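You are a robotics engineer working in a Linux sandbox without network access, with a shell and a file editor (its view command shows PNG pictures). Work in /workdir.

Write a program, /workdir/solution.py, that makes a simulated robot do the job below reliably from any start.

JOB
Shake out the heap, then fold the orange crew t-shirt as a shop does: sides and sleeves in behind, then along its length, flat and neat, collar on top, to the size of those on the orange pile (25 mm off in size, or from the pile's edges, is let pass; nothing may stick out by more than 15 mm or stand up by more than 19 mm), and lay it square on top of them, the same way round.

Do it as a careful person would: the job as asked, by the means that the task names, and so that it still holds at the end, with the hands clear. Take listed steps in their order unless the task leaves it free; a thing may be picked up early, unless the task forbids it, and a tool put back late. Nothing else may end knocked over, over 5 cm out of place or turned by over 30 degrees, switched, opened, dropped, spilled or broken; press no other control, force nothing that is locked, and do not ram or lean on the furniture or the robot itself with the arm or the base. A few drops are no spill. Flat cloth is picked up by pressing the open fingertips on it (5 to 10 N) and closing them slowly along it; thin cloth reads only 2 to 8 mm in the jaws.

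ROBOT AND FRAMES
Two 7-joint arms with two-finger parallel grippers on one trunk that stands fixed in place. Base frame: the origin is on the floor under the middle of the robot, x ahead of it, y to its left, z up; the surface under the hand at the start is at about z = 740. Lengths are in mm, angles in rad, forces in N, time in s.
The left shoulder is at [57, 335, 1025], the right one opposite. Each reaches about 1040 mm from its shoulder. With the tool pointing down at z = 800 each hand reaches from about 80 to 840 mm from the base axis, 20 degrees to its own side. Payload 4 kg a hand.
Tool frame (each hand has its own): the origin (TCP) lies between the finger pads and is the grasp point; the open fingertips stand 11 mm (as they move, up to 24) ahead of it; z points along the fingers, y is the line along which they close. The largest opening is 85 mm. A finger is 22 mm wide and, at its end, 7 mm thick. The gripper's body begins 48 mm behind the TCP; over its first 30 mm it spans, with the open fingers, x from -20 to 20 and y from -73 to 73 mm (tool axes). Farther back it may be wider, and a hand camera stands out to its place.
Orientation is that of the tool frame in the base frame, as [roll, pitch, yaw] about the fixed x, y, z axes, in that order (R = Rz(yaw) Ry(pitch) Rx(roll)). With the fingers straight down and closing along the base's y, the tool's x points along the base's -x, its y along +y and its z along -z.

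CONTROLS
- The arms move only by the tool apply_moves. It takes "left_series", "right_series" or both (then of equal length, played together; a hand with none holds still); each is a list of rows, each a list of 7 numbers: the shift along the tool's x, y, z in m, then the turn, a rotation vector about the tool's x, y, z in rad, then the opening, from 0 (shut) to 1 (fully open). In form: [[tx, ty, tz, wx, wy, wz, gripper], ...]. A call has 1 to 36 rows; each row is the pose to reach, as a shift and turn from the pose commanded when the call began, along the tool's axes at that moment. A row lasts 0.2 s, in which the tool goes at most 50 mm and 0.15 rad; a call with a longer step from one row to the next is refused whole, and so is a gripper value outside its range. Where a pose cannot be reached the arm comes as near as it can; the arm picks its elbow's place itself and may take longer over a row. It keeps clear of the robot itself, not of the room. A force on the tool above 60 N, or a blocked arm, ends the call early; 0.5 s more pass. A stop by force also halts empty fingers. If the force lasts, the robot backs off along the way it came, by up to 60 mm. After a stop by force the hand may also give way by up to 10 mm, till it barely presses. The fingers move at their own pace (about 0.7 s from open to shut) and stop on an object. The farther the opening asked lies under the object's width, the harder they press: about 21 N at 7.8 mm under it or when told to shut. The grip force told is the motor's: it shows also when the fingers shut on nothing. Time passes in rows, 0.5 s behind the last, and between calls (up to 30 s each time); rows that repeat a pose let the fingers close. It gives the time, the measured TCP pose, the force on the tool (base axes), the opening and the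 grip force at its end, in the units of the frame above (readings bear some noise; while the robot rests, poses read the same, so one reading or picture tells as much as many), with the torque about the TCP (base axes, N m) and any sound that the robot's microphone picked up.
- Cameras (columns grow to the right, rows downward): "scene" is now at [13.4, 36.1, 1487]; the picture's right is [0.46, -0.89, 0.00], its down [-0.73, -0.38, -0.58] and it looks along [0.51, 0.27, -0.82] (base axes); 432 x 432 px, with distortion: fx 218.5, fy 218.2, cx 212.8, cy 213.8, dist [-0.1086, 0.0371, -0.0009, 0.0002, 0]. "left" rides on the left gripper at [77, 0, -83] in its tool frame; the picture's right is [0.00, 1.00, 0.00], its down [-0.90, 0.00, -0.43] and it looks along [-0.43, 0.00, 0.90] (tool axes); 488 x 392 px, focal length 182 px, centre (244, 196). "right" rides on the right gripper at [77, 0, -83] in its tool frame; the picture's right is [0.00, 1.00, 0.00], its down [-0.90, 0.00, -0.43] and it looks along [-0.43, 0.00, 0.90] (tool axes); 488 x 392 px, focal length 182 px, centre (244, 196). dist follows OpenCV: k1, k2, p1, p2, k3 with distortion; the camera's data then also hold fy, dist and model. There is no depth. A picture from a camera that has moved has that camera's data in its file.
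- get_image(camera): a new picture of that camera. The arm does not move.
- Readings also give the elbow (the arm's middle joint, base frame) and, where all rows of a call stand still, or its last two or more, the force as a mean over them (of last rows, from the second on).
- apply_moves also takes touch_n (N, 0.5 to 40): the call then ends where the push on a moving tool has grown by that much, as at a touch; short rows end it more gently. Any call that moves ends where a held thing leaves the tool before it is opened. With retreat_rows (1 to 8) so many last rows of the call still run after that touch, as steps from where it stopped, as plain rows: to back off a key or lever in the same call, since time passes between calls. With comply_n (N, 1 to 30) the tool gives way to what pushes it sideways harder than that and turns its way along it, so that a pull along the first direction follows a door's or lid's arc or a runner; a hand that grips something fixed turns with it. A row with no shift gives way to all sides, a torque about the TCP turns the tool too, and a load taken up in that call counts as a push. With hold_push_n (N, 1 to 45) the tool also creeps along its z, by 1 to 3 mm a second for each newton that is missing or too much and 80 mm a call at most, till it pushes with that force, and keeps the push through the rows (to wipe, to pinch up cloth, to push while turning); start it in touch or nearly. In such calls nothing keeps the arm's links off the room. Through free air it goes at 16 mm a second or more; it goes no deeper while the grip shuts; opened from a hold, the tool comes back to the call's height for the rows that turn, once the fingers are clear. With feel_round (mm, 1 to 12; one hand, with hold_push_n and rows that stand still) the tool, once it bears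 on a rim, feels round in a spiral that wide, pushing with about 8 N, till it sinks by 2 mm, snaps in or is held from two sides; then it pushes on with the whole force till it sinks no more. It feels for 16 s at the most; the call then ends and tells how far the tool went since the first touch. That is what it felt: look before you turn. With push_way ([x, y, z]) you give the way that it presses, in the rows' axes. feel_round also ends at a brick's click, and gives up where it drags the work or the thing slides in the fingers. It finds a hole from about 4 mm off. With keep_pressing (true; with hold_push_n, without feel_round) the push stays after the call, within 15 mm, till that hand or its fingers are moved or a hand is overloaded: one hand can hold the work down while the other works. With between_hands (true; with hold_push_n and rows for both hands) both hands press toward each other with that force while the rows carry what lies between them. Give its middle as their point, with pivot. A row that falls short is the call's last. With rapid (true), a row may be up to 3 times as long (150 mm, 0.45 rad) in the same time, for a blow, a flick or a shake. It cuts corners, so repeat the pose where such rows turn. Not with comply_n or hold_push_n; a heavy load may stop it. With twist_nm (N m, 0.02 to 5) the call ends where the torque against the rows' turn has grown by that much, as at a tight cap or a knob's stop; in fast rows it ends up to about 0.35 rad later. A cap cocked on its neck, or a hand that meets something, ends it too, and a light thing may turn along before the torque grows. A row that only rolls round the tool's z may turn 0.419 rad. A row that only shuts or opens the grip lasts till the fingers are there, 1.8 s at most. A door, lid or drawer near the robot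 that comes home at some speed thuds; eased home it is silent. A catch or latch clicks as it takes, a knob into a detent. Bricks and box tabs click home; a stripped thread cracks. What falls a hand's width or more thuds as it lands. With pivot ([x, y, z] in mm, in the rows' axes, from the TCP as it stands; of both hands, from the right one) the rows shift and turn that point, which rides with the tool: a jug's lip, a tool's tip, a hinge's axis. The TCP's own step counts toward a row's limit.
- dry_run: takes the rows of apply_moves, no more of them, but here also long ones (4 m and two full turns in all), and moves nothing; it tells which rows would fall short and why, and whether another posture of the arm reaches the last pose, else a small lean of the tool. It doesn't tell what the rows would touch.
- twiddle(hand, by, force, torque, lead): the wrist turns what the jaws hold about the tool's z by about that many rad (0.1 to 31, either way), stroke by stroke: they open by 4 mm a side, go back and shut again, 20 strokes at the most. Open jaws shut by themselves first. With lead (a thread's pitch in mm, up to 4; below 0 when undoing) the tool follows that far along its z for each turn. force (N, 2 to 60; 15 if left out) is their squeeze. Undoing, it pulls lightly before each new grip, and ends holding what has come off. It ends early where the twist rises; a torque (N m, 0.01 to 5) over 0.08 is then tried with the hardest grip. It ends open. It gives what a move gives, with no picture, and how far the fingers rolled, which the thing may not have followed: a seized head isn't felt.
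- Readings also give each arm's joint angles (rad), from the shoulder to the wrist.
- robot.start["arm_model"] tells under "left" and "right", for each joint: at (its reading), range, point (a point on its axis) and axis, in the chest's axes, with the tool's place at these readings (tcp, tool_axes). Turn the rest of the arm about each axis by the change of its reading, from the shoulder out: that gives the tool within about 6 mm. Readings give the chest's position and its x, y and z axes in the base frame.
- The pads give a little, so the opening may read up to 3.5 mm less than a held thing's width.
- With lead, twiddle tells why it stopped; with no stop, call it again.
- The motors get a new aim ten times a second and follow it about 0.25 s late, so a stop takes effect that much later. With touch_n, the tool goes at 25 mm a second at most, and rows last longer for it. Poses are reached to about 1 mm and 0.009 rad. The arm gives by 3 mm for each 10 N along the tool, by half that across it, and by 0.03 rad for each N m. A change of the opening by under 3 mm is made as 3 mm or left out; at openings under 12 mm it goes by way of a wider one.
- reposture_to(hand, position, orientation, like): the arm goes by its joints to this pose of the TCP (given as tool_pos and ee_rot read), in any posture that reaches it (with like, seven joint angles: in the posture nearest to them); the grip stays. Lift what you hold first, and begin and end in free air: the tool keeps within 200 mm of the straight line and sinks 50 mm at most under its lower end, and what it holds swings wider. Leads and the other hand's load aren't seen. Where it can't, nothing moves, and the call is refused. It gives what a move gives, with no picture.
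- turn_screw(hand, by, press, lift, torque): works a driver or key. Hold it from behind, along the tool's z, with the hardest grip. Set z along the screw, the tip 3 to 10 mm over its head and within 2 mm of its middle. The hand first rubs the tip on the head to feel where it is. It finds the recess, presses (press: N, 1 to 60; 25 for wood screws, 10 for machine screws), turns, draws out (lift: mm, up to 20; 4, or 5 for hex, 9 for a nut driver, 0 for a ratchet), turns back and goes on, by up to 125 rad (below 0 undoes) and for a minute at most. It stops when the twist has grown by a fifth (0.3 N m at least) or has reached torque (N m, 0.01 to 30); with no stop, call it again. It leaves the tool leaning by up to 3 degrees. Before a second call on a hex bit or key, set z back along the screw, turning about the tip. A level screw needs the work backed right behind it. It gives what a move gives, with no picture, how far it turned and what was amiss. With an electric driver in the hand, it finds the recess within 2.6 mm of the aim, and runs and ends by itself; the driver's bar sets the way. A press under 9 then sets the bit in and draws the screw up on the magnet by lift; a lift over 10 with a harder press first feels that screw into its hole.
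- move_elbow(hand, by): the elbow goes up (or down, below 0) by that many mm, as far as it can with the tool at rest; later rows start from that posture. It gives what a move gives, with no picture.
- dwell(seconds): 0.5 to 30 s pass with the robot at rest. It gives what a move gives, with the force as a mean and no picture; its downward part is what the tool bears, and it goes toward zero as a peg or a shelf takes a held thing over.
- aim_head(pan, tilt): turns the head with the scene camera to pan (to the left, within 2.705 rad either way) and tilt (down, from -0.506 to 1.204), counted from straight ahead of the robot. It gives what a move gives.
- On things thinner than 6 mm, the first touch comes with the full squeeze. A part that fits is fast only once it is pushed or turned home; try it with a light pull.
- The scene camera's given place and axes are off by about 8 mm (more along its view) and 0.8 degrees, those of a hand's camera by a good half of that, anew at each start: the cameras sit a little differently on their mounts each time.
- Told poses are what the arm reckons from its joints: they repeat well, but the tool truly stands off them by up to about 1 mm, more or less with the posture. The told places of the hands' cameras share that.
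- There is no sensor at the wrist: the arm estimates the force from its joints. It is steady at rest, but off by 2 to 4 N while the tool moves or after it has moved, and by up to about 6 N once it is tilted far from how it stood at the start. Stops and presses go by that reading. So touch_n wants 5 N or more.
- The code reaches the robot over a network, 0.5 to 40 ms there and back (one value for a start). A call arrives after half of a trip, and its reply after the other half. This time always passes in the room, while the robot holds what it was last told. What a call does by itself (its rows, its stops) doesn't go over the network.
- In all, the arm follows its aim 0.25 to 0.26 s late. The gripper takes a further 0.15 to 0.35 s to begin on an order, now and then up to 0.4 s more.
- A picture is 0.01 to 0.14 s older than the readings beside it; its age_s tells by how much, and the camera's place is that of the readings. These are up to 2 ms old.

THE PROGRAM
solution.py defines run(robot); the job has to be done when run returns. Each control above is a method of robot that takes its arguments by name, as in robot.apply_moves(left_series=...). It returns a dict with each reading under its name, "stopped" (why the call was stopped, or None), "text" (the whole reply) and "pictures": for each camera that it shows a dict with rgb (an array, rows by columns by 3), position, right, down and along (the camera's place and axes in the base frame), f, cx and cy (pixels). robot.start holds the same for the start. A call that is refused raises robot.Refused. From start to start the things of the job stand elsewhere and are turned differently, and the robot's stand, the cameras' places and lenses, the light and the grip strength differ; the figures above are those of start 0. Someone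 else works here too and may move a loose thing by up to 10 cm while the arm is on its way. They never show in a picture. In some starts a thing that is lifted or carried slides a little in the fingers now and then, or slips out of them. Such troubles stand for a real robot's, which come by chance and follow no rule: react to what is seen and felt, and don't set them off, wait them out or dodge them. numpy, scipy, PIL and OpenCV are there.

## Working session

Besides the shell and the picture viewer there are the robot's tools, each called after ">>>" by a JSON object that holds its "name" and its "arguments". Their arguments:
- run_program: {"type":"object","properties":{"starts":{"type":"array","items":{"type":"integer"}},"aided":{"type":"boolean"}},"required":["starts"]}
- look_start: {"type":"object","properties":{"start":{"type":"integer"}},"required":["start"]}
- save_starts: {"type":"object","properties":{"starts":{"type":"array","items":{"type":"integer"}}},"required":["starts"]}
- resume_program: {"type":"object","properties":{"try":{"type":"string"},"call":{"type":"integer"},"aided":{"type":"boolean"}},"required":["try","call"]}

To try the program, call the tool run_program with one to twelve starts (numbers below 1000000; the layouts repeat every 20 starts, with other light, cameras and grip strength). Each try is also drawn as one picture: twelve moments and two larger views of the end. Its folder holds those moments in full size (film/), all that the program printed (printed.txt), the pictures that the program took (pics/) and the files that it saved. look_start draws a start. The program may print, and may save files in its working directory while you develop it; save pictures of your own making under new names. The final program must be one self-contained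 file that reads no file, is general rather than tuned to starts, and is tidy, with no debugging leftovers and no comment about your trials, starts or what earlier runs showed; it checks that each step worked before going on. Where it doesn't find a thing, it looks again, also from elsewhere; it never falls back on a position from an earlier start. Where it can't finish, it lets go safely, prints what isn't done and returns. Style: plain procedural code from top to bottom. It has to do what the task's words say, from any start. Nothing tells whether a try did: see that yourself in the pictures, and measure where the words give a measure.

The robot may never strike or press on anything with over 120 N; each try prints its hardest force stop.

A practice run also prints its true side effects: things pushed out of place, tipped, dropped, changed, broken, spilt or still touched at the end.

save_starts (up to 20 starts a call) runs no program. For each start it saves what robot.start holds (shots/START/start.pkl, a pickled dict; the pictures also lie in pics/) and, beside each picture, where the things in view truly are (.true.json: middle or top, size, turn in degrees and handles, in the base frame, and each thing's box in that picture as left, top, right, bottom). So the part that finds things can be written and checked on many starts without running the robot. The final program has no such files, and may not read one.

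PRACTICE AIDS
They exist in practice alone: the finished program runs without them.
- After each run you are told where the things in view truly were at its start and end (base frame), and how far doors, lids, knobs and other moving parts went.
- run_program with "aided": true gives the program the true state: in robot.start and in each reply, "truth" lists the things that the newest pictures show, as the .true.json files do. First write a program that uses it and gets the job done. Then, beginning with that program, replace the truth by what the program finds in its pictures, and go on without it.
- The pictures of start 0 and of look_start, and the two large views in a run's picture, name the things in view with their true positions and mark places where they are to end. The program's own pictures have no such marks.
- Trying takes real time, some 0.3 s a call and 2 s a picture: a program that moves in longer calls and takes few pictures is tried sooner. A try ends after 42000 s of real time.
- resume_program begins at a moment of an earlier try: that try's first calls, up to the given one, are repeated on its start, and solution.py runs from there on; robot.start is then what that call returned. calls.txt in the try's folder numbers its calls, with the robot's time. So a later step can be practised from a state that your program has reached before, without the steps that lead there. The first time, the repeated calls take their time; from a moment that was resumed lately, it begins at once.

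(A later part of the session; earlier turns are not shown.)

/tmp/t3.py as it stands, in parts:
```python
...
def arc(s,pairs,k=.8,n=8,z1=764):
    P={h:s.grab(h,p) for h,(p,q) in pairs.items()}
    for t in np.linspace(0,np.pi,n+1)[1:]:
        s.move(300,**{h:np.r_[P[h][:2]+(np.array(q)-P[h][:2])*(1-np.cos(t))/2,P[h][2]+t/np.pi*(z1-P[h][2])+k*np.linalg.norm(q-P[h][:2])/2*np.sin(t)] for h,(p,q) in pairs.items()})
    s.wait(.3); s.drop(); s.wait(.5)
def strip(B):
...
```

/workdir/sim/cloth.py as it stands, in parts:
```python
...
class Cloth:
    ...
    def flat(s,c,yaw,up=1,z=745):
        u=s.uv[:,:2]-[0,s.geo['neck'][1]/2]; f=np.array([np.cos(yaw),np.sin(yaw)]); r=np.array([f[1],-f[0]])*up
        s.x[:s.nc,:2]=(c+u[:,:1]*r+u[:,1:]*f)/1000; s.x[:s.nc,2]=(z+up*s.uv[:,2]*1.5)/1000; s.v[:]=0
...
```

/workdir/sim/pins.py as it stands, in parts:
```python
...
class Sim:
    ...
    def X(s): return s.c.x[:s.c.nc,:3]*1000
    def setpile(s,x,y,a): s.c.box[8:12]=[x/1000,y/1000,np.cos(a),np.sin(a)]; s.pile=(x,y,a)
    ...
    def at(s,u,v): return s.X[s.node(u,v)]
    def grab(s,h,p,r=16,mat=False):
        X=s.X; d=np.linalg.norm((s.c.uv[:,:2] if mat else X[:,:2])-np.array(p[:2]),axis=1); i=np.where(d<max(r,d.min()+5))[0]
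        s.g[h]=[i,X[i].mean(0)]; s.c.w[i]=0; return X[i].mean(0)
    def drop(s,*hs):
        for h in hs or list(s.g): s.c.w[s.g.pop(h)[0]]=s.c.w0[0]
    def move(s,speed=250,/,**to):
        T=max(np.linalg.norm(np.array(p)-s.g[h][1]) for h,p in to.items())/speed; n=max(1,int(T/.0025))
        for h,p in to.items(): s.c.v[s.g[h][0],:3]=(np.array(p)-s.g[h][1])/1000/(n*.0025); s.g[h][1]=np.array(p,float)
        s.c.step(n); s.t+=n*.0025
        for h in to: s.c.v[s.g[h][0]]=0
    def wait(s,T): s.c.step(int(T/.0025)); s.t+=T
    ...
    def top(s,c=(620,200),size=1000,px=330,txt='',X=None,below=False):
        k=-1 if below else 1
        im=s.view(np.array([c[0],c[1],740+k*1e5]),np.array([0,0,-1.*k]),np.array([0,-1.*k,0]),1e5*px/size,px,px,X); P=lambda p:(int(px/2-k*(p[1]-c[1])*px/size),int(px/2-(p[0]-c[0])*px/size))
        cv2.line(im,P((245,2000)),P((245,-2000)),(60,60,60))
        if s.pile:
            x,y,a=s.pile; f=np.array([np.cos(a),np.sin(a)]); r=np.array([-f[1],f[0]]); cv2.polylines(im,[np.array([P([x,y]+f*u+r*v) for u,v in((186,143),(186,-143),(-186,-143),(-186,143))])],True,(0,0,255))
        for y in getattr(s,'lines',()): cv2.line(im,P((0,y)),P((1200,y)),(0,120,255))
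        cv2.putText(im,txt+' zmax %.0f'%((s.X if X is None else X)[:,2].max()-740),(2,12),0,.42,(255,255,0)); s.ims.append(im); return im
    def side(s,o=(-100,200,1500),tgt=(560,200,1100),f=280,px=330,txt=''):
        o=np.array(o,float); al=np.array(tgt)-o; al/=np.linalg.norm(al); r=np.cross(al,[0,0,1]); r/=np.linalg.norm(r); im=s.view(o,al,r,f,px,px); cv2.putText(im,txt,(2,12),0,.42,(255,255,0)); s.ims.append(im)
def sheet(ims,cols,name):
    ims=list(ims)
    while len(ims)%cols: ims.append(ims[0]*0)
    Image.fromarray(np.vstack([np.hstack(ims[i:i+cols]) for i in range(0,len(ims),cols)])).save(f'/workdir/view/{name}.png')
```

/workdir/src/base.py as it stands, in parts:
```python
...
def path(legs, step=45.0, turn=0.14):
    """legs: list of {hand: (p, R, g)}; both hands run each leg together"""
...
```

```bash
cd /workdir; cat sim/kern.py sim/gen.py tools/vz.py tools/sheet.py; cat /tmp/t2.py /tmp/t3.py; ls runs
```

```text
HS=16384
KS=262144
CELL=0.04
def _cell(i:i,j:i,k:i)->i:
    return ((i*73856093)^(j*19349663)^(k*83492791))&(HS-1)
def _ci(a:f)->i:
    return int(a/CELL+100.0)
def _c01(a:f)->f:
    return min(max(a,0.0),1.0)
def _ptri(p:v,a:v,b:v,c:v)->v:
    ab=b-a; ac=c-a; ap=p-a
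    d1=dot(ab,ap); d2=dot(ac,ap)
    if d1<=0 and d2<=0: return vec(1,0,0)
    bp=p-b; d3=dot(ab,bp); d4=dot(ac,bp)
    if d3>=0 and d4<=d3: return vec(0,1,0)
    vc=d1*d4-d3*d2
    if vc<=0 and d1>=0 and d3<=0:
        t=d1/(d1-d3); return vec(1-t,t,0)
    cp=p-c; d5=dot(ab,cp); d6=dot(ac,cp)
    if d6>=0 and d5<=d6: return vec(0,0,1)
    vb=d5*d2-d1*d6
    if vb<=0 and d2>=0 and d6<=0:
        t=d2/(d2-d6); return vec(1-t,0,t)
    va=d3*d6-d5*d4
    if va<=0 and d4-d3>=0 and d5-d6>=0:
        t=(d4-d3)/(d4-d3+d5-d6); return vec(0,1-t,t)
    t=1/(va+vb+vc)
    return vec(va*t,vb*t,vc*t)
def grid(x:P,v:P,pr:I,k:i,n:i,pad:f,T:f,lo:P,hi:P,st:I,it:I):
    for c in range(HS+1): st[c]=0
    for e in range(n):
        l=vec(9,9,9); h=vec(-9,-9,-9)
        for j in range(k):
            p=x[pr[e*k+j]]; q=p+v[pr[e*k+j]]*T
            l=min(l,min(p,q)); h=max(h,max(p,q))
        lo[e]=l-vec(pad,pad,pad); hi[e]=h+vec(pad,pad,pad)
    for ps in range(2):
        for e in range(n):
            l=lo[e]; h=hi[e]
            for a in range(_ci(l.x),_ci(h.x)+1):
                for b in range(_ci(l.y),_ci(h.y)+1):
                    for d in range(_ci(l.z),_ci(h.z)+1):
                        c=_cell(a,b,d)
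                        if ps==0: st[c]+=1
                        else:
                            st[c]-=1; it[st[c]]=e
        if ps==0:
            for c in range(HS): st[c+1]+=st[c]
def _add(m:i,key:i,i0:i,i1:i,i2:i,i3:i,b:v,inner:i,x:P,v:P,w:F,th:f,T:f,ci:I,cw:P,cn:P,hk:F,hn:P,tick:i)->i:
    d=x[i0]*b.x+x[i1]*b.y+x[i2]*b.z+x[i3]*b.w
    l=sqrt(dot(d,d))+1e-12; n=d/l
    rv=v[i0]*b.x+v[i1]*b.y+v[i2]*b.z+v[i3]*b.w
    if l>th+0.0006+max(0.0,-dot(rv,n))*T or m>=59990: return m
    s=(key*2654435761//7)&(KS-1)
    if inner==1 and hk[2*s]==key and hk[2*s+1]>=tick-1 and dot(hn[s],n)<-0.5: n=-n
    hk[2*s]=key; hk[2*s+1]=tick; hn[s]=n
    if w[i0]+w[i1]+w[i2]+w[i3]==0: return m
    ci[4*m]=i0; ci[4*m+1]=i1; ci[4*m+2]=i2; ci[4*m+3]=i3; cw[m]=b; cn[m]=n
    return m+1
def vf(x:P,v:P,w:F,n:i,nc:i,tr:I,th:f,T:f,lo:P,hi:P,st:I,it:I,ci:I,cw:P,cn:P,hk:F,hn:P,tick:i)->i:
    m=0
    for i in range(n):
        p=x[i]; q=p+v[i]*T; l=min(p,q); h=max(p,q); c=_cell(_ci(p.x),_ci(p.y),_ci(p.z))
        for k in range(st[c],st[c+1]):
            t=it[k]; g=max(lo[t]-h,l-hi[t])
            if max(g.x,max(g.y,g.z))>0: continue
            a=tr[3*t]; b=tr[3*t+1]; d=tr[3*t+2]
            if a==i or b==i or d==i or (a>=nc and i>=nc): continue
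            u=_ptri(p,x[a],x[b],x[d])
            m=_add(m,i*8192+t+1,i,a,b,d,vec(1,-u.x,-u.y,-u.z),min(u.x,min(u.y,u.z))>0,x,v,w,th,T,ci,cw,cn,hk,hn,tick)
    return m
def ee(m:i,x:P,v:P,w:F,nc:i,ed:I,th:f,T:f,lo:P,hi:P,st:I,it:I,ci:I,cw:P,cn:P,hk:F,hn:P,tick:i)->i:
    for c in range(HS):
        for k in range(st[c],st[c+1]):
            e=it[k]; le=lo[e]; he=hi[e]; a=ed[2*e]; b=ed[2*e+1]; d1=x[b]-x[a]; aa=dot(d1,d1)
            for j in range(k+1,st[c+1]):
                o=it[j]; l=max(le,lo[o]); g=l-min(he,hi[o])
                if max(g.x,max(g.y,g.z))>0: continue
                p=ed[2*o]; q=ed[2*o+1]
                if p==a or p==b or q==a or q==b or (a>=nc and p>=nc): continue
                if _cell(_ci(l.x),_ci(l.y),_ci(l.z))!=c: continue
                d2=x[q]-x[p]; r=x[a]-x[p]; e2=dot(d2,d2); bb=dot(d1,d2); den=aa*e2-bb*bb
                if den<1e-3*aa*e2: continue
                ff=dot(d2,r); cc=dot(d1,r); s=(bb*ff-cc*e2)/den; t=(aa*ff-bb*cc)/den
                if s<=0 or s>=1 or t<=0 or t>=1: continue
                m=_add(m,(e+8192)*16384+o,a,b,p,q,vec(1-s,s,t-1,-t),1,x,v,w,th,T,ci,cw,cn,hk,hn,tick)
    return m
def forces(x:P,v:P,fo:P,nc:i,bi:I,bw:P,nb:i,bd:f,tr:I,nt:i,air:f):
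    for i in range(nc): fo[i]=vec(0,0,0)
    for k in range(nb):
        a=bi[4*k]; b=bi[4*k+1]; c=bi[4*k+2]; d=bi[4*k+3]; u=bw[k]
        r=(x[a]+v[a]*bd)*u.x+(x[b]+v[b]*bd)*u.y+(x[c]+v[c]*bd)*u.z+(x[d]+v[d]*bd)*u.w
        fo[a]-=r*u.x; fo[b]-=r*u.y; fo[c]-=r*u.z; fo[d]-=r*u.w
    for k in range(nt):
        a=tr[3*k]; b=tr[3*k+1]; c=tr[3*k+2]; n=cross(x[b]-x[a],x[c]-x[a]); l=sqrt(dot(n,n))+1e-12; n=n/l
        s=dot(v[a]+v[b]+v[c],n)/3; r=n*(s*(abs(s)+0.3)*air*l/6)
        fo[a]-=r; fo[b]-=r; fo[c]-=r
def sub(x:P,v:P,xp:P,w:F,fo:P,n:i,nc:i,ed:I,el:F,ne:i,m:i,ci:I,cw:P,cn:P,par:F,cap:P,ncap:i,box:F,grp:I,out:P):
    dt=par[0]; th=par[1]; ztab=par[6]; dm=1-par[5]*dt
    for i in range(n):
        xp[i]=x[i]
        if w[i]>0: v[i]=v[i]*dm+(fo[i]*w[i]+vec(0,0,-9.81))*dt
        x[i]+=v[i]*dt
    for k in range(ne):
        a=ed[2*k]; b=ed[2*k+1]; s=w[a]+w[b]
        if s>0:
            d=x[b]-x[a]; l=sqrt(dot(d,d))+1e-12; c=l-el[k]
            if c<0: c*=par[7]
            d=d*(c/(l*s)); x[a]+=d*w[a]; x[b]-=d*w[b]
    for k in range(m):
        a=ci[4*k]; b=ci[4*k+1]; e=ci[4*k+2]; g=ci[4*k+3]; u=cw[k]; nn=cn[k]
        d=x[a]*u.x+x[b]*u.y+x[e]*u.z+x[g]*u.w; c=th-dot(d,nn)
        if c>0:
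            s=w[a]*u.x*u.x+w[b]*u.y*u.y+w[e]*u.z*u.z+w[g]*u.w*u.w
            if s>500:
                r=d-(xp[a]*u.x+xp[b]*u.y+xp[e]*u.z+xp[g]*u.w); rn=dot(r,nn); c=min(c,max(0.0,-rn)+par[8])
                r=r-nn*rn; l=sqrt(dot(r,r))+1e-15; mu=par[2]
                if a>=nc or g>=nc: mu=par[4]
                d=(nn*c-r*min(1.0,mu*c/l))/s
                x[a]+=d*(u.x*w[a]); x[b]+=d*(u.y*w[b]); x[e]+=d*(u.z*w[e]); x[g]+=d*(u.w*w[g])
                if a>=nc: out[grp[a]]+=d
                if g>=nc: out[grp[g]]-=d
    for i in range(nc):
        if w[i]>0:
            p=x[i]
            for k in range(ncap):
                a0=cap[2*k]; ax=cap[2*k+1]; t=_c01(dot(p-a0,ax)/dot(ax,ax)); d=p-a0-ax*t; l=sqrt(dot(d,d))
                if l<a0.w:
                    d=vec(d.x,d.y,d.z); p+=d*(min(a0.w-l,0.0005)/l); out[7]+=vec(1,0,0)
            for k in range(3):
                o=8*k; qx=(p.x-box[o])*box[o+2]+(p.y-box[o+1])*box[o+3]; qy=(p.y-box[o+1])*box[o+2]-(p.x-box[o])*box[o+3]
                cx=box[o+4]+th-abs(qx); cy=box[o+5]+th-abs(qy); c=box[o+6]+th*0.5-p.z
                if min(c,min(cx,cy))>0 and p.z>box[o+7]:
                    nn=vec(0,0,1)
                    if cx<c and cx<cy:
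                        c=cx; nn=vec(box[o+2],box[o+3],0)*(1.0 if qx>0 else -1.0)
                    elif cy<c:
                        c=cy; nn=vec(-box[o+3],box[o+2],0)*(1.0 if qy>0 else -1.0)
                    r=p-xp[i]; r=r-nn*dot(r,nn); l=sqrt(dot(r,r))+1e-15
                    p+=nn*c-r*min(1.0,par[3]*c/l)
            x[i]=p; v[i]=(p-xp[i])/dt
def raster(s:P,at:P,tr:I,nt:i,W:i,H:i,zb:F,ob:P,ib:I,id0:i):
    for t in range(nt):
        a=s[tr[3*t]]; b=s[tr[3*t+1]]; c=s[tr[3*t+2]]
        if min(a.z,min(b.z,c.z))<=0: continue
        ar=(b.x-a.x)*(c.y-a.y)-(b.y-a.y)*(c.x-a.x)
        if abs(ar)<1e-9: continue
        l=min(a,min(b,c)); h=max(a,max(b,c))
        for y in range(int(max(l.y,0.0)),int(min(h.y+1,H))):
            for xx in range(int(max(l.x,0.0)),int(min(h.x+1,W))):
                u=((b.x-xx)*(c.y-y)-(b.y-y)*(c.x-xx))/ar; q=((c.x-xx)*(a.y-y)-(c.y-y)*(a.x-xx))/ar; r=1-u-q
                if min(u,min(q,r))<0: continue
                u=u/a.z; q=q/b.z; r=r/c.z; z=1/(u+q+r)
                if z<zb[y*W+xx]:
                    zb[y*W+xx]=z; ob[y*W+xx]=(at[3*t]*u+at[3*t+1]*q+at[3*t+2]*r)*z; ib[y*W+xx]=id0+t
import sys,os,pickle; sys.path.insert(0,'/workdir/sim')
from pins import *
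from scipy.sparse.csgraph import dijkstra
from scipy.sparse import csr_matrix
def mask(s,X=None,res=3.):
    X=s.X if X is None else X; m=np.zeros((400,500),np.uint8)
    for t in np.round((X[s.c.tr][:,:,1::-1]-[-500,0])/res*8).astype(np.int32): cv2.fillConvexPoly(m,t,1,8,3)
    return m
def contour(s):
    c=max(cv2.findContours(mask(s),0,1)[0],key=len)[:,0,::-1]*3.+[0,-500]; return c
def tip(c,d,inset=18):
    t=c[np.argmax(c@d)]; near=c[np.linalg.norm(c-t,axis=1)<50]; u=t-near.mean(0); u=u/np.linalg.norm(u)+d; return t-u/np.linalg.norm(u)*inset
def geod(s):
    c=s.c; U=c.uv; a,b=s.g['l'][0],s.g['r'][0]; return max(100,np.linalg.norm(U[a][:,None,:2]-U[b][None,:,:2],axis=2).min()+15)
def shake(s,n=2):
    for _ in range(n):
        for d in(-100,100): s.move(450,**{h:g[1]+[0,0,d] for h,g in s.g.items()})
def hang_trail(s,h):
    sg=1 if h=='l' else -1; y=300-sg*180
    s.move(450,**{h:(520,y,1540)}); shake(s); s.wait(.6); L=1540-s.X[:,2].min()
    s.move(400,**{h:(520,y,740+L-20)}); s.move(300,**{h:(520,y+sg*100,740+L-50)}); s.move(350,**{h:(520,y+sg*400,max(900,740+L-330))}); s.wait(.2)
    X=s.X; return tip(contour(s),np.array([0,-sg]))
def lay(s,rng):
    L=geod(s)*rng.uniform(.9,.98); s.move(400,**{h:g[1]+[0,0,100] for h,g in s.g.items()}); s.move(400,l=(450,380+L/2,1420),r=(450,380-L/2,1420)); shake(s); s.wait(.3)
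    D=1420-s.X[:,2].min(); two=lambda v,x,z:s.move(v,l=(x,380+L/2,z),r=(x,380-L/2,z))
    two(350,270,740+D+10); two(300,370,740+D-40); two(350,min(880,370+D-40),800); G=np.array([s.g['l'][1],s.g['r'][1]]); U=[s.c.uv[s.g[h][0],:2].mean(0).round() for h in 'lr']; s.drop(); s.wait(.6); return G,U
def heap(s,rng):
    c=s.c; c.flat(np.array([600,330]),rng.uniform(0,6.3),z=1450); i=rng.integers(c.nc); c.x[:c.nc,:2]+=[.46,.25]-c.x[i,:2]; c.w[i]=0; c.par[5]=4; c.step(500); c.par[5]=c.P['damp']
    for k in range(75): c.v[i]=[.2*np.cos(k/5),.2*np.sin(k/5),-.35,0]; c.step(10)
    c.w[i]=c.w0[i]; c.step(250)
if __name__=='__main__':
  for seed in range(int(sys.argv[1]),int(sys.argv[2])):
    rng=np.random.default_rng(seed); s=Sim(B=float(np.exp(rng.uniform(np.log(4e-6),np.log(1.5e-5)))),mu_t=rng.uniform(.4,.7)); heap(s,rng); out=[]
    c=contour(s); a=rng.uniform(0,6.3); s.grab('l',tip(c,np.array([np.cos(a),np.sin(a)]),25),20)
    if seed%2:
        t=hang_trail(s,'l'); s.grab('r',t,20); s.drop('l'); t=hang_trail(s,'r'); s.grab('l',t,20)
    else: t=hang_trail(s,'l'); s.grab('r',t,20)
    for k in range(3):
        G,U=lay(s,rng); out.append(dict(X=s.X.astype(np.float32),G=G,U=U,t=s.t))
        if k==2: break
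        c=contour(s); F=tip(c,np.array([-1.,0])); j=int(np.argmax(np.linalg.norm(G[:,:2]-F,axis=1))); H=tip(c,(G[j,:2]-F)/np.linalg.norm(G[j,:2]-F))
        if seed%4<2: s.grab('lr'[j],H,20); s.grab('rl'[j],F,20)
        else: h='rl'[j]; s.grab(h,F,20); t=hang_trail(s,h); s.grab('lr'[j],t,20)
    pickle.dump(out,open(f'/workdir/data/u{seed}.pkl','wb'))
import numpy as np, cv2, pickle, json, glob, os
from PIL import Image
def load(path):
    d=json.load(open(path[:-4]+'.json')); p={k:(np.array(v) if isinstance(v,list) else v) for k,v in d.items()}
    p['rgb']=np.array(Image.open(path).convert('RGB')); return p
def project(p,P):
    d=np.asarray(P,float)-p['position']
    z=d@p['along']; zz=np.where(z>1,z,np.nan); x=d@p['right']/zz; y=d@p['down']/zz
    if p.get('dist') is not None:
        k1,k2,p1,p2,k3=p['dist']; r2=x*x+y*y; g=1+k1*r2+k2*r2*r2+k3*r2**3
        x,y=x*g+2*p1*x*y+p2*(r2+2*x*x), y*g+p1*(r2+2*y*y)+2*p2*x*y
    return np.stack([p['cx']+p['f']*x,p['cy']+p.get('fy',p['f'])*y],-1)
def ortho(p,z=740,x0=100,x1=1050,y0=-700,y1=950,res=2.0,grid=True):
    xs=np.arange(x1,x0,-res); ys=np.arange(y1,y0,-res)
    X,Y=np.meshgrid(xs,ys,indexing='ij')
    uv=np.nan_to_num(project(p,np.stack([X,Y,np.full_like(X,z)],-1)),nan=-9).astype(np.float32)
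    im=cv2.remap(p['rgb'],uv[...,0],uv[...,1],cv2.INTER_CUBIC)
    if grid:
        for x in range(int(np.ceil(x0/100))*100,int(x1),100):
            r=min(int((x1-x)/res),im.shape[0]-1); im[r,::4]=(0,0,255); cv2.putText(im,str(x),(2,r-2),0,.35,(255,255,0),1)
        for y in range(int(np.ceil(y0/100))*100,int(y1),100):
            c=min(int((y1-y)/res),im.shape[1]-1); im[::4,c]=(0,0,255); cv2.putText(im,str(y),(c+2,10),0,.35,(255,255,0),1)
    return im
def save(im,n): Image.fromarray(im).save('/workdir/view/'+n+'.png')
import sys,glob,cv2,numpy as np
from PIL import Image
def sheet(files,cols,name,scale=1.0):
    ims=[]
    for f in files:
        im=np.array(Image.open(f).convert('RGB'))
        t=np.zeros((432,488,3),np.uint8); t[:im.shape[0],:im.shape[1]]=im[:432,:488]
        cv2.putText(t,f.split('/')[-3][-3:]+' '+f.split('/')[-1][:-4],(4,425),0,.5,(255,255,0),1)
        ims.append(cv2.resize(t,None,fx=scale,fy=scale,interpolation=cv2.INTER_AREA))
    while len(ims)%cols: ims.append(ims[0]*0)
    Image.fromarray(np.vstack([np.hstack(ims[i:i+cols]) for i in range(0,len(ims),cols)])).save('/workdir/view/'+name+'.png')
if __name__=='__main__':
    sheet(sys.argv[4:],int(sys.argv[1]),sys.argv[2],float(sys.argv[3]))
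import sys; sys.path.insert(0,'/workdir/sim')
from pins import *
from multiprocessing import Pool
C=330
def arc(s,pairs,k=.8,n=8):
    P={h:s.grab(h,p) for h,(p,q) in pairs.items()}
    for t in np.linspace(0,np.pi,n+1)[1:]:
        s.move(300,**{h:np.r_[P[h][:2]+(np.array(q)-P[h][:2])*(1-np.cos(t))/2,745+t*6+k*np.linalg.norm(q-P[h][:2])/2*np.sin(t)] for h,(p,q) in pairs.items()})
    s.wait(.3); s.drop(); s.wait(.5)
def f(a):
    v,k=a
    s=Sim(); s.c.flat(np.array([590,C]),np.pi,-1); s.wait(.3); s.lines=(C-143,C+143); X0=s.X.copy()
    def pair(u,v):
        i=s.node(u,v); q=X0[i,:2].copy(); sg=np.sign(q[1]-C); q[1]=C+sg*(2*137-abs(q[1]-C)); return s.X[i],q
    for sg in (1,-1):
        pts={'s':(sg*345,500),'h':(sg*245,15),'m':(sg*245,280),'k':(sg*270,560)}
        for w in v.split(): arc(s,{c:pair(*pts[c]) for c in w},k); s.top(c=(600,C),size=800,px=280,txt=v+' %.1f'%k) if sg==1 or w==v.split()[-1] else 0
    while len(s.ims)<4: s.ims.append(s.ims[0]*0)
    s.top(c=(600,C),size=800,px=280,below=True)
    return s.ims
sheet(sum(Pool(2).map(f,[('sh',.8),('s h',.9),('s h',.5),('h s',.9),('m s h',.9),('s h s',.9)]),[]),5,'a')
import sys,os; sys.path.insert(0,'/workdir/sim')
from pins import *
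from multiprocessing import Pool
C=250
def arc(s,pairs,k=.8,n=8,z1=764):
    P={h:s.grab(h,p) for h,(p,q) in pairs.items()}
    for t in np.linspace(0,np.pi,n+1)[1:]:
        s.move(300,**{h:np.r_[P[h][:2]+(np.array(q)-P[h][:2])*(1-np.cos(t))/2,P[h][2]+t/np.pi*(z1-P[h][2])+k*np.linalg.norm(q-P[h][:2])/2*np.sin(t)] for h,(p,q) in pairs.items()})
    s.wait(.3); s.drop(); s.wait(.5)
def strip(B):
    s=Sim(B=B); f=f'/tmp/strip{B}.npy'
    if os.path.exists(f): s.c.x[:]=np.load(f); return s
    s.c.flat(np.array([590,C]),np.pi,-1); s.wait(.3); X0=s.X.copy()
    def pair(u,v):
        i=s.node(u,v); q=X0[i,:2].copy(); sg=np.sign(q[1]-C); q[1]=C+sg*(2*156-abs(q[1]-C)); return s.X[i],q
    for sg in (1,-1):
        for p in ((sg*345,500),(sg*245,15)): arc(s,{'a':pair(*p)},.65)
    np.save(f,s.c.x); return s
def two(s,sp,x,y,z,w=128): s.move(sp,l=(x,y+w,z),r=(x,y-w,z))
def f(a):
    v,B=a
    s=strip(B); px,py=640,-250; s.setpile(px,py,0); T=lambda t='':s.top(c=(600,0),size=900,px=280,txt=t); Sd=lambda:s.side(o=(1300,500,1300),tgt=(600,-100,1000),f=330,px=280)
    T(v+' %g'%B); X=s.X; x0=X[:,0].min(); hem=X[:,0].max()
    if v=='2':
        s.grab('l',(x0+40,C+128)); s.grab('r',(x0+40,C-128))
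        two(s,300,500,C,1050); two(s,300,800,C,1400); two(s,300,px-186+300,py,1440); s.wait(.7); Sd()
        two(s,200,px-186+300,py,1410); two(s,250,px-186-10,py,1125); Sd()
        for t in np.linspace(np.pi/2,0,5)[1:]: two(s,250,px-176+322*np.cos(t),py,810+315*np.sin(t))
    else:
        e=hem+(45 if v=='4' else 0)-12
        arc(s,{'l':((x0+40,C+128),np.array([e,C+128])),'r':((x0+40,C-128),np.array([e,C-128]))},.8,z1=785); T('folded'); X=s.X; x1=X[:,0].min(); print(v,B,'packet',X[:,0].max()-x1,np.ptp(X[:,1]))
        if v=='4':
            s.grab('l',(x1+15,C+125),20); s.grab('r',(x1+15,C-125),20); two(s,300,x1+120,C,1000,125); two(s,300,x1+300,C,1180,125); two(s,300,px+186+20,py,1180,125); s.wait(.5); Sd()
            two(s,200,px+186,py,1140,125); two(s,250,px-170,py,810,125)
        if v=='6':
            s.grab('l',(e,C+125),20); s.grab('r',(e,C-125),20); two(s,300,e-100,C,1000,125); two(s,300,e-280,C,1150,125); two(s,300,px-186,py,1150,125); s.wait(.5); Sd()
            two(s,200,px-186,py,1100,125)
            for t in np.linspace(np.pi/2,0,5)[1:]: two(s,250,px-176+322*np.cos(t),py,810+290*np.sin(t),125)
        if v=='5':
            a=s.grab('l',(x1+18,C-128),20); b=s.grab('r',(e-5,C-128),20); d=np.array([px-176-x1,py-C,0]); 
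            s.move(200,l=a+[d[0]*.3,-50,90],r=b+[d[0]*.3,-50,90]); s.move(200,l=a+[d[0],d[1]*.5,110],r=b+[d[0],d[1]*.5,110]); Sd(); s.move(200,l=a+d+[0,40,90],r=b+d+[0,40,90]); s.move(200,l=a+d+[0,0,48],r=b+d+[0,0,48])
    s.wait(.3); s.drop(); s.wait(1); s.top(c=(px,py),size=500,px=280); s.side(o=(px+500,py+400,950),tgt=(px,py,790),f=400,px=280)
    return s.ims
Pool(2).map(lambda_:=None or (lambda b:0),[]) if 0 else 0
def pre(B): strip(B)
Pool(2).map(pre,[4e-6,1.5e-5])
R=Pool(2).map(f,[(v,B) for v in '2456' for B in (4e-6,1.5e-5)],1)
sheet(sum([R[i][1:]+R[i+1][2:] for i in range(0,8,2)],[]),7,'a')
002_start1
003_start0
004_start1
004_start10
004_start12
004_start13
004_start16
004_start17
004_start2
004_start3
004_start5
004_start6
004_start7
004_start9
005_start100
005_start101
005_start102
005_start103
005_start104
005_start105
005_start106
005_start107
005_start108
005_start109
005_start110
005_start111
```

View /workdir/start0/pics/000_scene.png

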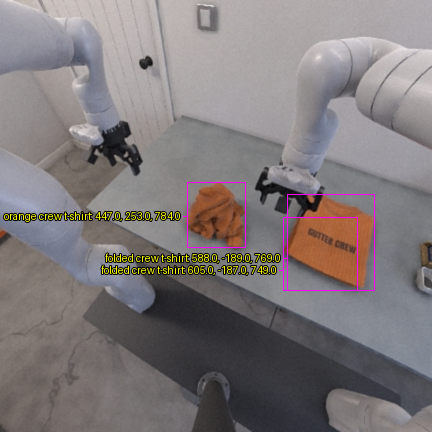

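```bash
cd /workdir; ls runs/005_start108/pics runs/005_start101/pics | tr '\n' ' '; python3 tools/sheet.py 3 a 1.0 runs/005_start101/pics/067_left.png runs/005_start101/pics/068_right.png runs/005_start100/pics/055_left.png runs/005_start108/pics/038_left.png runs/005_start108/pics/039_right.png runs/005_start100/pics/056_right.png
```

```text
runs/005_start101/pics: 000_left.json 000_left.png 000_right.json 000_right.png 000_scene.json 000_scene.png 003_left.json 003_left.png 004_right.json 004_right.png 010_scene.json 010_scene.png 012_scene.json 012_scene.png 014_right.json 014_right.png 015_scene.json 015_scene.png 022_scene.json 022_scene.png 024_scene.json 024_scene.png 026_left.json 026_left.png 027_scene.json 027_scene.png 034_scene.json 034_scene.png 036_scene.json 036_scene.png 038_right.json 038_right.png 039_scene.json 039_scene.png 046_scene.json 046_scene.png 050_right.json 050_right.png 051_scene.json 051_scene.png 058_scene.json 058_scene.png 060_scene.json 060_scene.png 063_scene.json 063_scene.png 067_left.json 067_left.png 068_right.json 068_right.png 069_scene.json 069_scene.png  runs/005_start108/pics: 000_left.json 000_left.png 000_right.json 000_right.png 000_scene.json 000_scene.png 003_left.json 003_left.png 004_right.json 004_right.png 013_scene.json 013_scene.png 014_right.json 014_right.png 016_scene.json 016_scene.png 017_right.json 017_right.png 019_right.json 019_right.png 022_right.json 022_right.png 023_scene.json 023_scene.png 028_scene.json 028_scene.png 033_scene.json 033_scene.png 038_left.json 038_left.png 039_right.json 039_right.png 040_scene.json 040_scene.png 
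```

View /workdir/view/a.png

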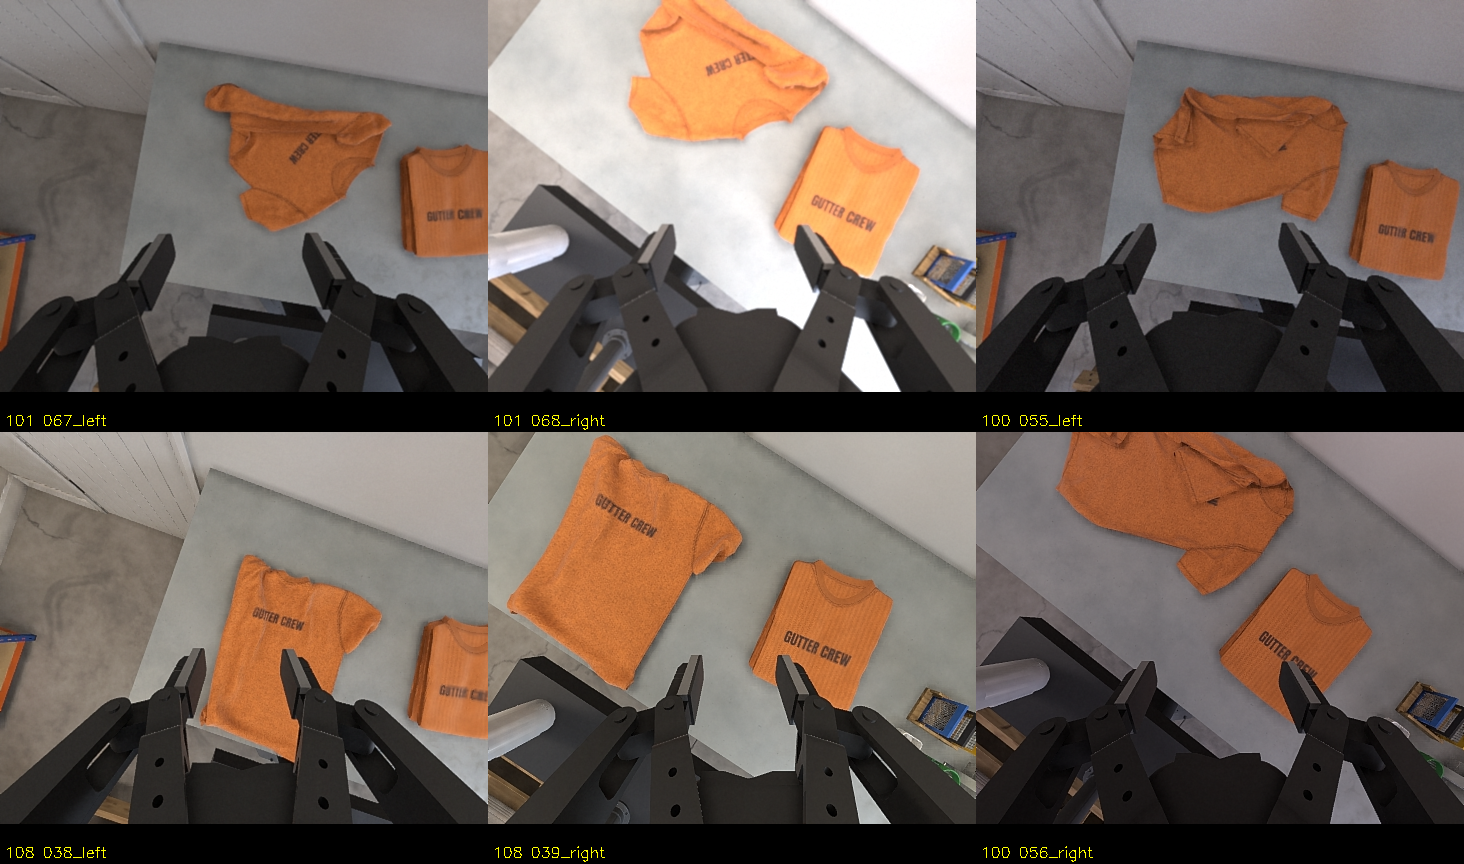

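View /workdir/runs/005_start108/film.png

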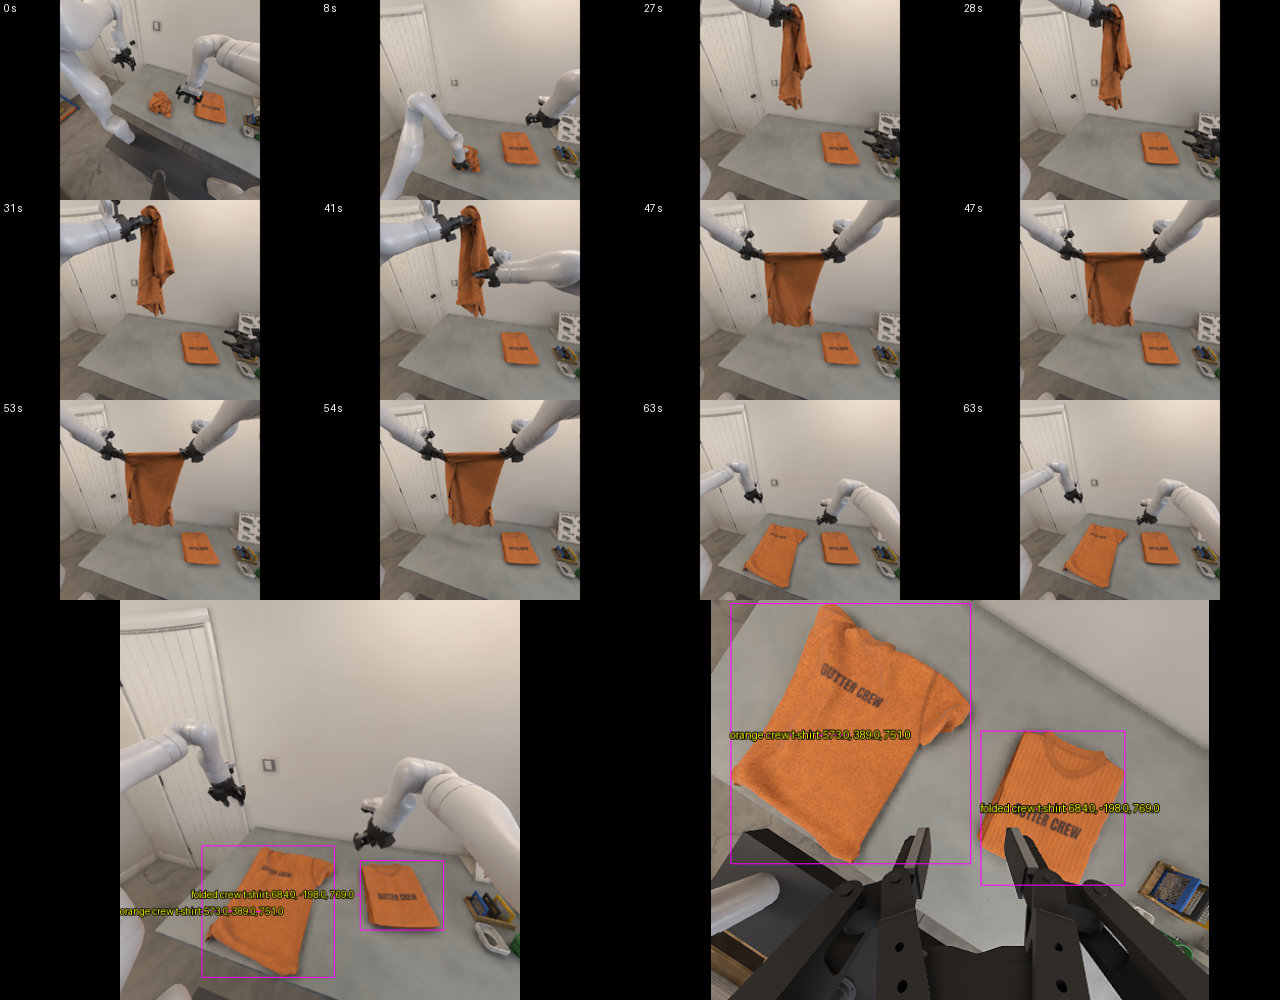

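```bash
cd /workdir; pkill -f sim/gen.py; export OMP_NUM_THREADS=1 OPENBLAS_NUM_THREADS=1
cat > /tmp/t4.py <<'E'
import sys,os; sys.path.insert(0,'/workdir/sim')
from pins import *
from multiprocessing import Pool
C=300
def f(a):
    u,B,mode=a
    s=Sim(B=B); s.c.flat(np.array([590,C]),np.pi,-1); s.wait(.2)
    v=672-(u-75)*.385-15
    a=s.at(u,v); b=s.at(-u,v)
    if a[1]<b[1]: a,b=b,a
    a=s.grab('l',a,20); b=s.grab('r',b,20); w=(a[1]-b[1])/2*.99
    two=lambda sp,x,z:s.move(sp,l=(x,C+w,z),r=(x,C-w,z))
    two(450,500,1100); two(450,600,1500)
    for _ in range(2): two(500,600,1400); two(500,600,1500)
    s.wait(.5); s.side(o=(-100,C,1400),tgt=(600,C,1150),f=230,px=280,txt=str((u,B,mode)))
    D=1500-s.X[:,2].min()
    if mode==0:
        two(400,890,740+D+30); s.wait(.5); two(300,890,740+D); two(300,790,740+D-25); two(350,560,740+D*.5); two(350,275,770)
    else:
        two(300,500,740+D+60); two(700,850,740+D+40); two(600,700,740+D-130); two(600,450,740+D*.3); two(400,275,770)
    s.wait(.3); s.drop(); s.wait(.5); s.top(c=(580,C),size=850,px=280)
    return s.ims
R=Pool(2).map(f,[(u,B,m) for u in (120,170,215) for B in (4e-6,1.5e-5) for m in (0,1)],1)
sheet(sum([R[i]+R[i+1][1:] for i in range(0,12,2)],[]),6,'a')
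E
time python3 /tmp/t4.py
```

```text
real	0m58.693s
user	1m54.337s
sys	0m0.199s
```

View /workdir/view/a.png

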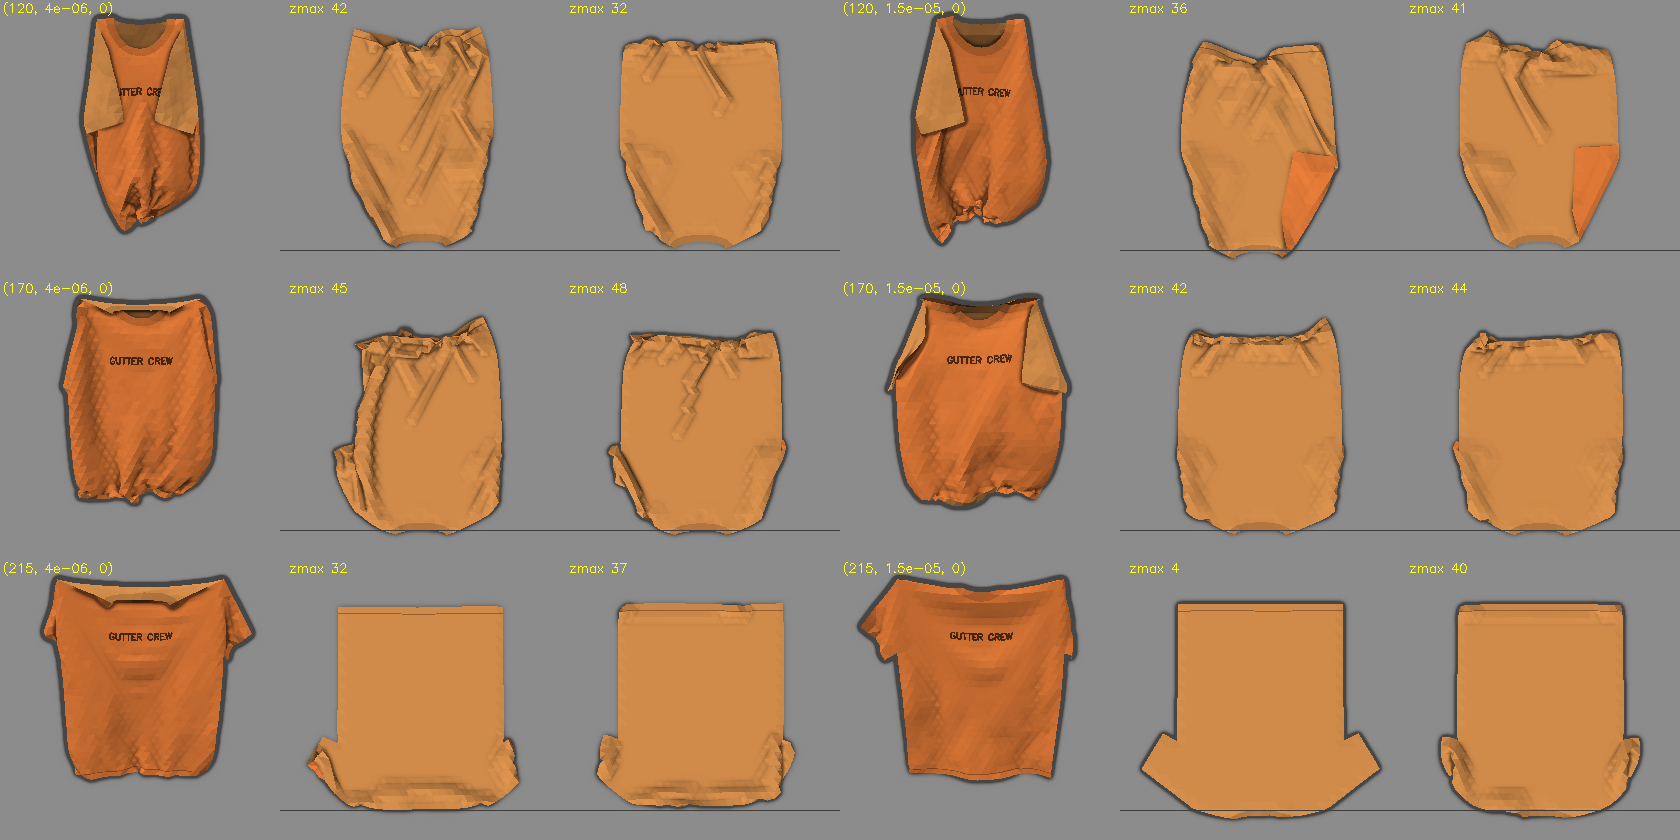

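```bash
cd /workdir; export OMP_NUM_THREADS=1 OPENBLAS_NUM_THREADS=1
cat > /tmp/t4.py <<'E'
import sys,os; sys.path.insert(0,'/workdir/sim')
from pins import *
from multiprocessing import Pool
C=300
def f(a):
    B,mode,sl=a
    s=Sim(B=B); s.c.flat(np.array([590,C]),np.pi,-1); s.wait(.2)
    a=s.at(243,12); b=s.at(-243,12)
    if a[1]<b[1]: a,b=b,a
    a=s.grab('l',a,16); b=s.grab('r',b,16); w=(a[1]-b[1])/2*sl
    two=lambda sp,x,z:s.move(sp,l=(x,C+w,z),r=(x,C-w,z))
    two(450,700,1100); two(450,500,1500)
    for _ in range(1): two(400,500,1420); two(400,500,1500)
    s.wait(.7); s.side(o=(-100,C,1400),tgt=(600,C,1150),f=230,px=280,txt=str((B,mode,sl)))
    D=1500-s.X[:,2].min()
    if mode==0:
        two(300,215,740+D+30); s.wait(.5); two(300,205,740+D-200); two(300,450,1050); two(350,750,880); two(300,910,775)
    elif mode==1:
        two(300,250,740+D+30); s.wait(.5); two(300,250,740+D); two(300,350,740+D-25); two(350,600,740+D*.5); two(350,910,775)
    s.wait(.3); s.drop(); s.wait(.5); s.top(c=(580,C),size=850,px=280)
    return s.ims
R=Pool(2).map(f,[(B,m,sl) for sl in (.99,.95) for B in (4e-6,8e-6,1.5e-5) for m in (0,1)],1)
sheet(sum([R[i]+R[i+1][1:] for i in range(0,12,2)],[]),6,'a')
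E
time python3 /tmp/t4.py
cat > /tmp/t5.py <<'E'
exec(open('/tmp/t3.py').read().split('def f(a)')[0])
def f(a):
    k,ins,B=a
    s=strip(B); px,py=640,-250; s.setpile(px,py,0); T=lambda t='':s.top(c=(600,C),size=800,px=280,txt=t); Sd=lambda:s.side(o=(1300,500,1300),tgt=(600,-100,1000),f=330,px=280)
    T(str(a)); X=s.X; x0=X[:,0].min(); hem=X[:,0].max()
    e=x0+2*372-672+15+10
    arc(s,{'l':((hem-15,C+ins),np.array([e,C+ins])),'r':((hem-15,C-ins),np.array([e,C-ins]))},k,z1=775); T('folded'); X=s.X; x1=X[:,0].max(); print(a,'packet',x1-x0,np.ptp(X[:,1]))
    w=ins
    s.grab('l',(x1-15,C+w),20); s.grab('r',(x1-15,C-w),20); two(s,300,x1-100,C,950,w); two(s,300,x1-280,C,1130,w); two(s,300,x1-280,C,1190,w); two(s,300,px+186+20,py,1190,w); s.wait(.7); Sd()
    D=1190-s.X[:,2].min()
    two(s,200,px+186+10,py,779+D,w); two(s,200,px+186-60,py,779+D-20,w); two(s,250,px-40,py,779+D*.62,w); two(s,250,px-171,py,815,w)
    s.wait(.3); s.drop(); s.wait(1); s.top(c=(px,py),size=500,px=280); s.side(o=(px+500,py+400,950),tgt=(px,py,790),f=400,px=280)
    return s.ims
R=Pool(2).map(f,[(k,ins,B) for k,ins in ((.8,125),(.6,100)) for B in (4e-6,1.5e-5)],1)
sheet(sum(R,[]),5,'b')
E
time python3 /tmp/t5.py
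```

```text
real	1m5.540s
user	2m8.746s
sys	0m0.141s

real	0m42.871s
user	1m23.618s
sys	0m0.107s
```

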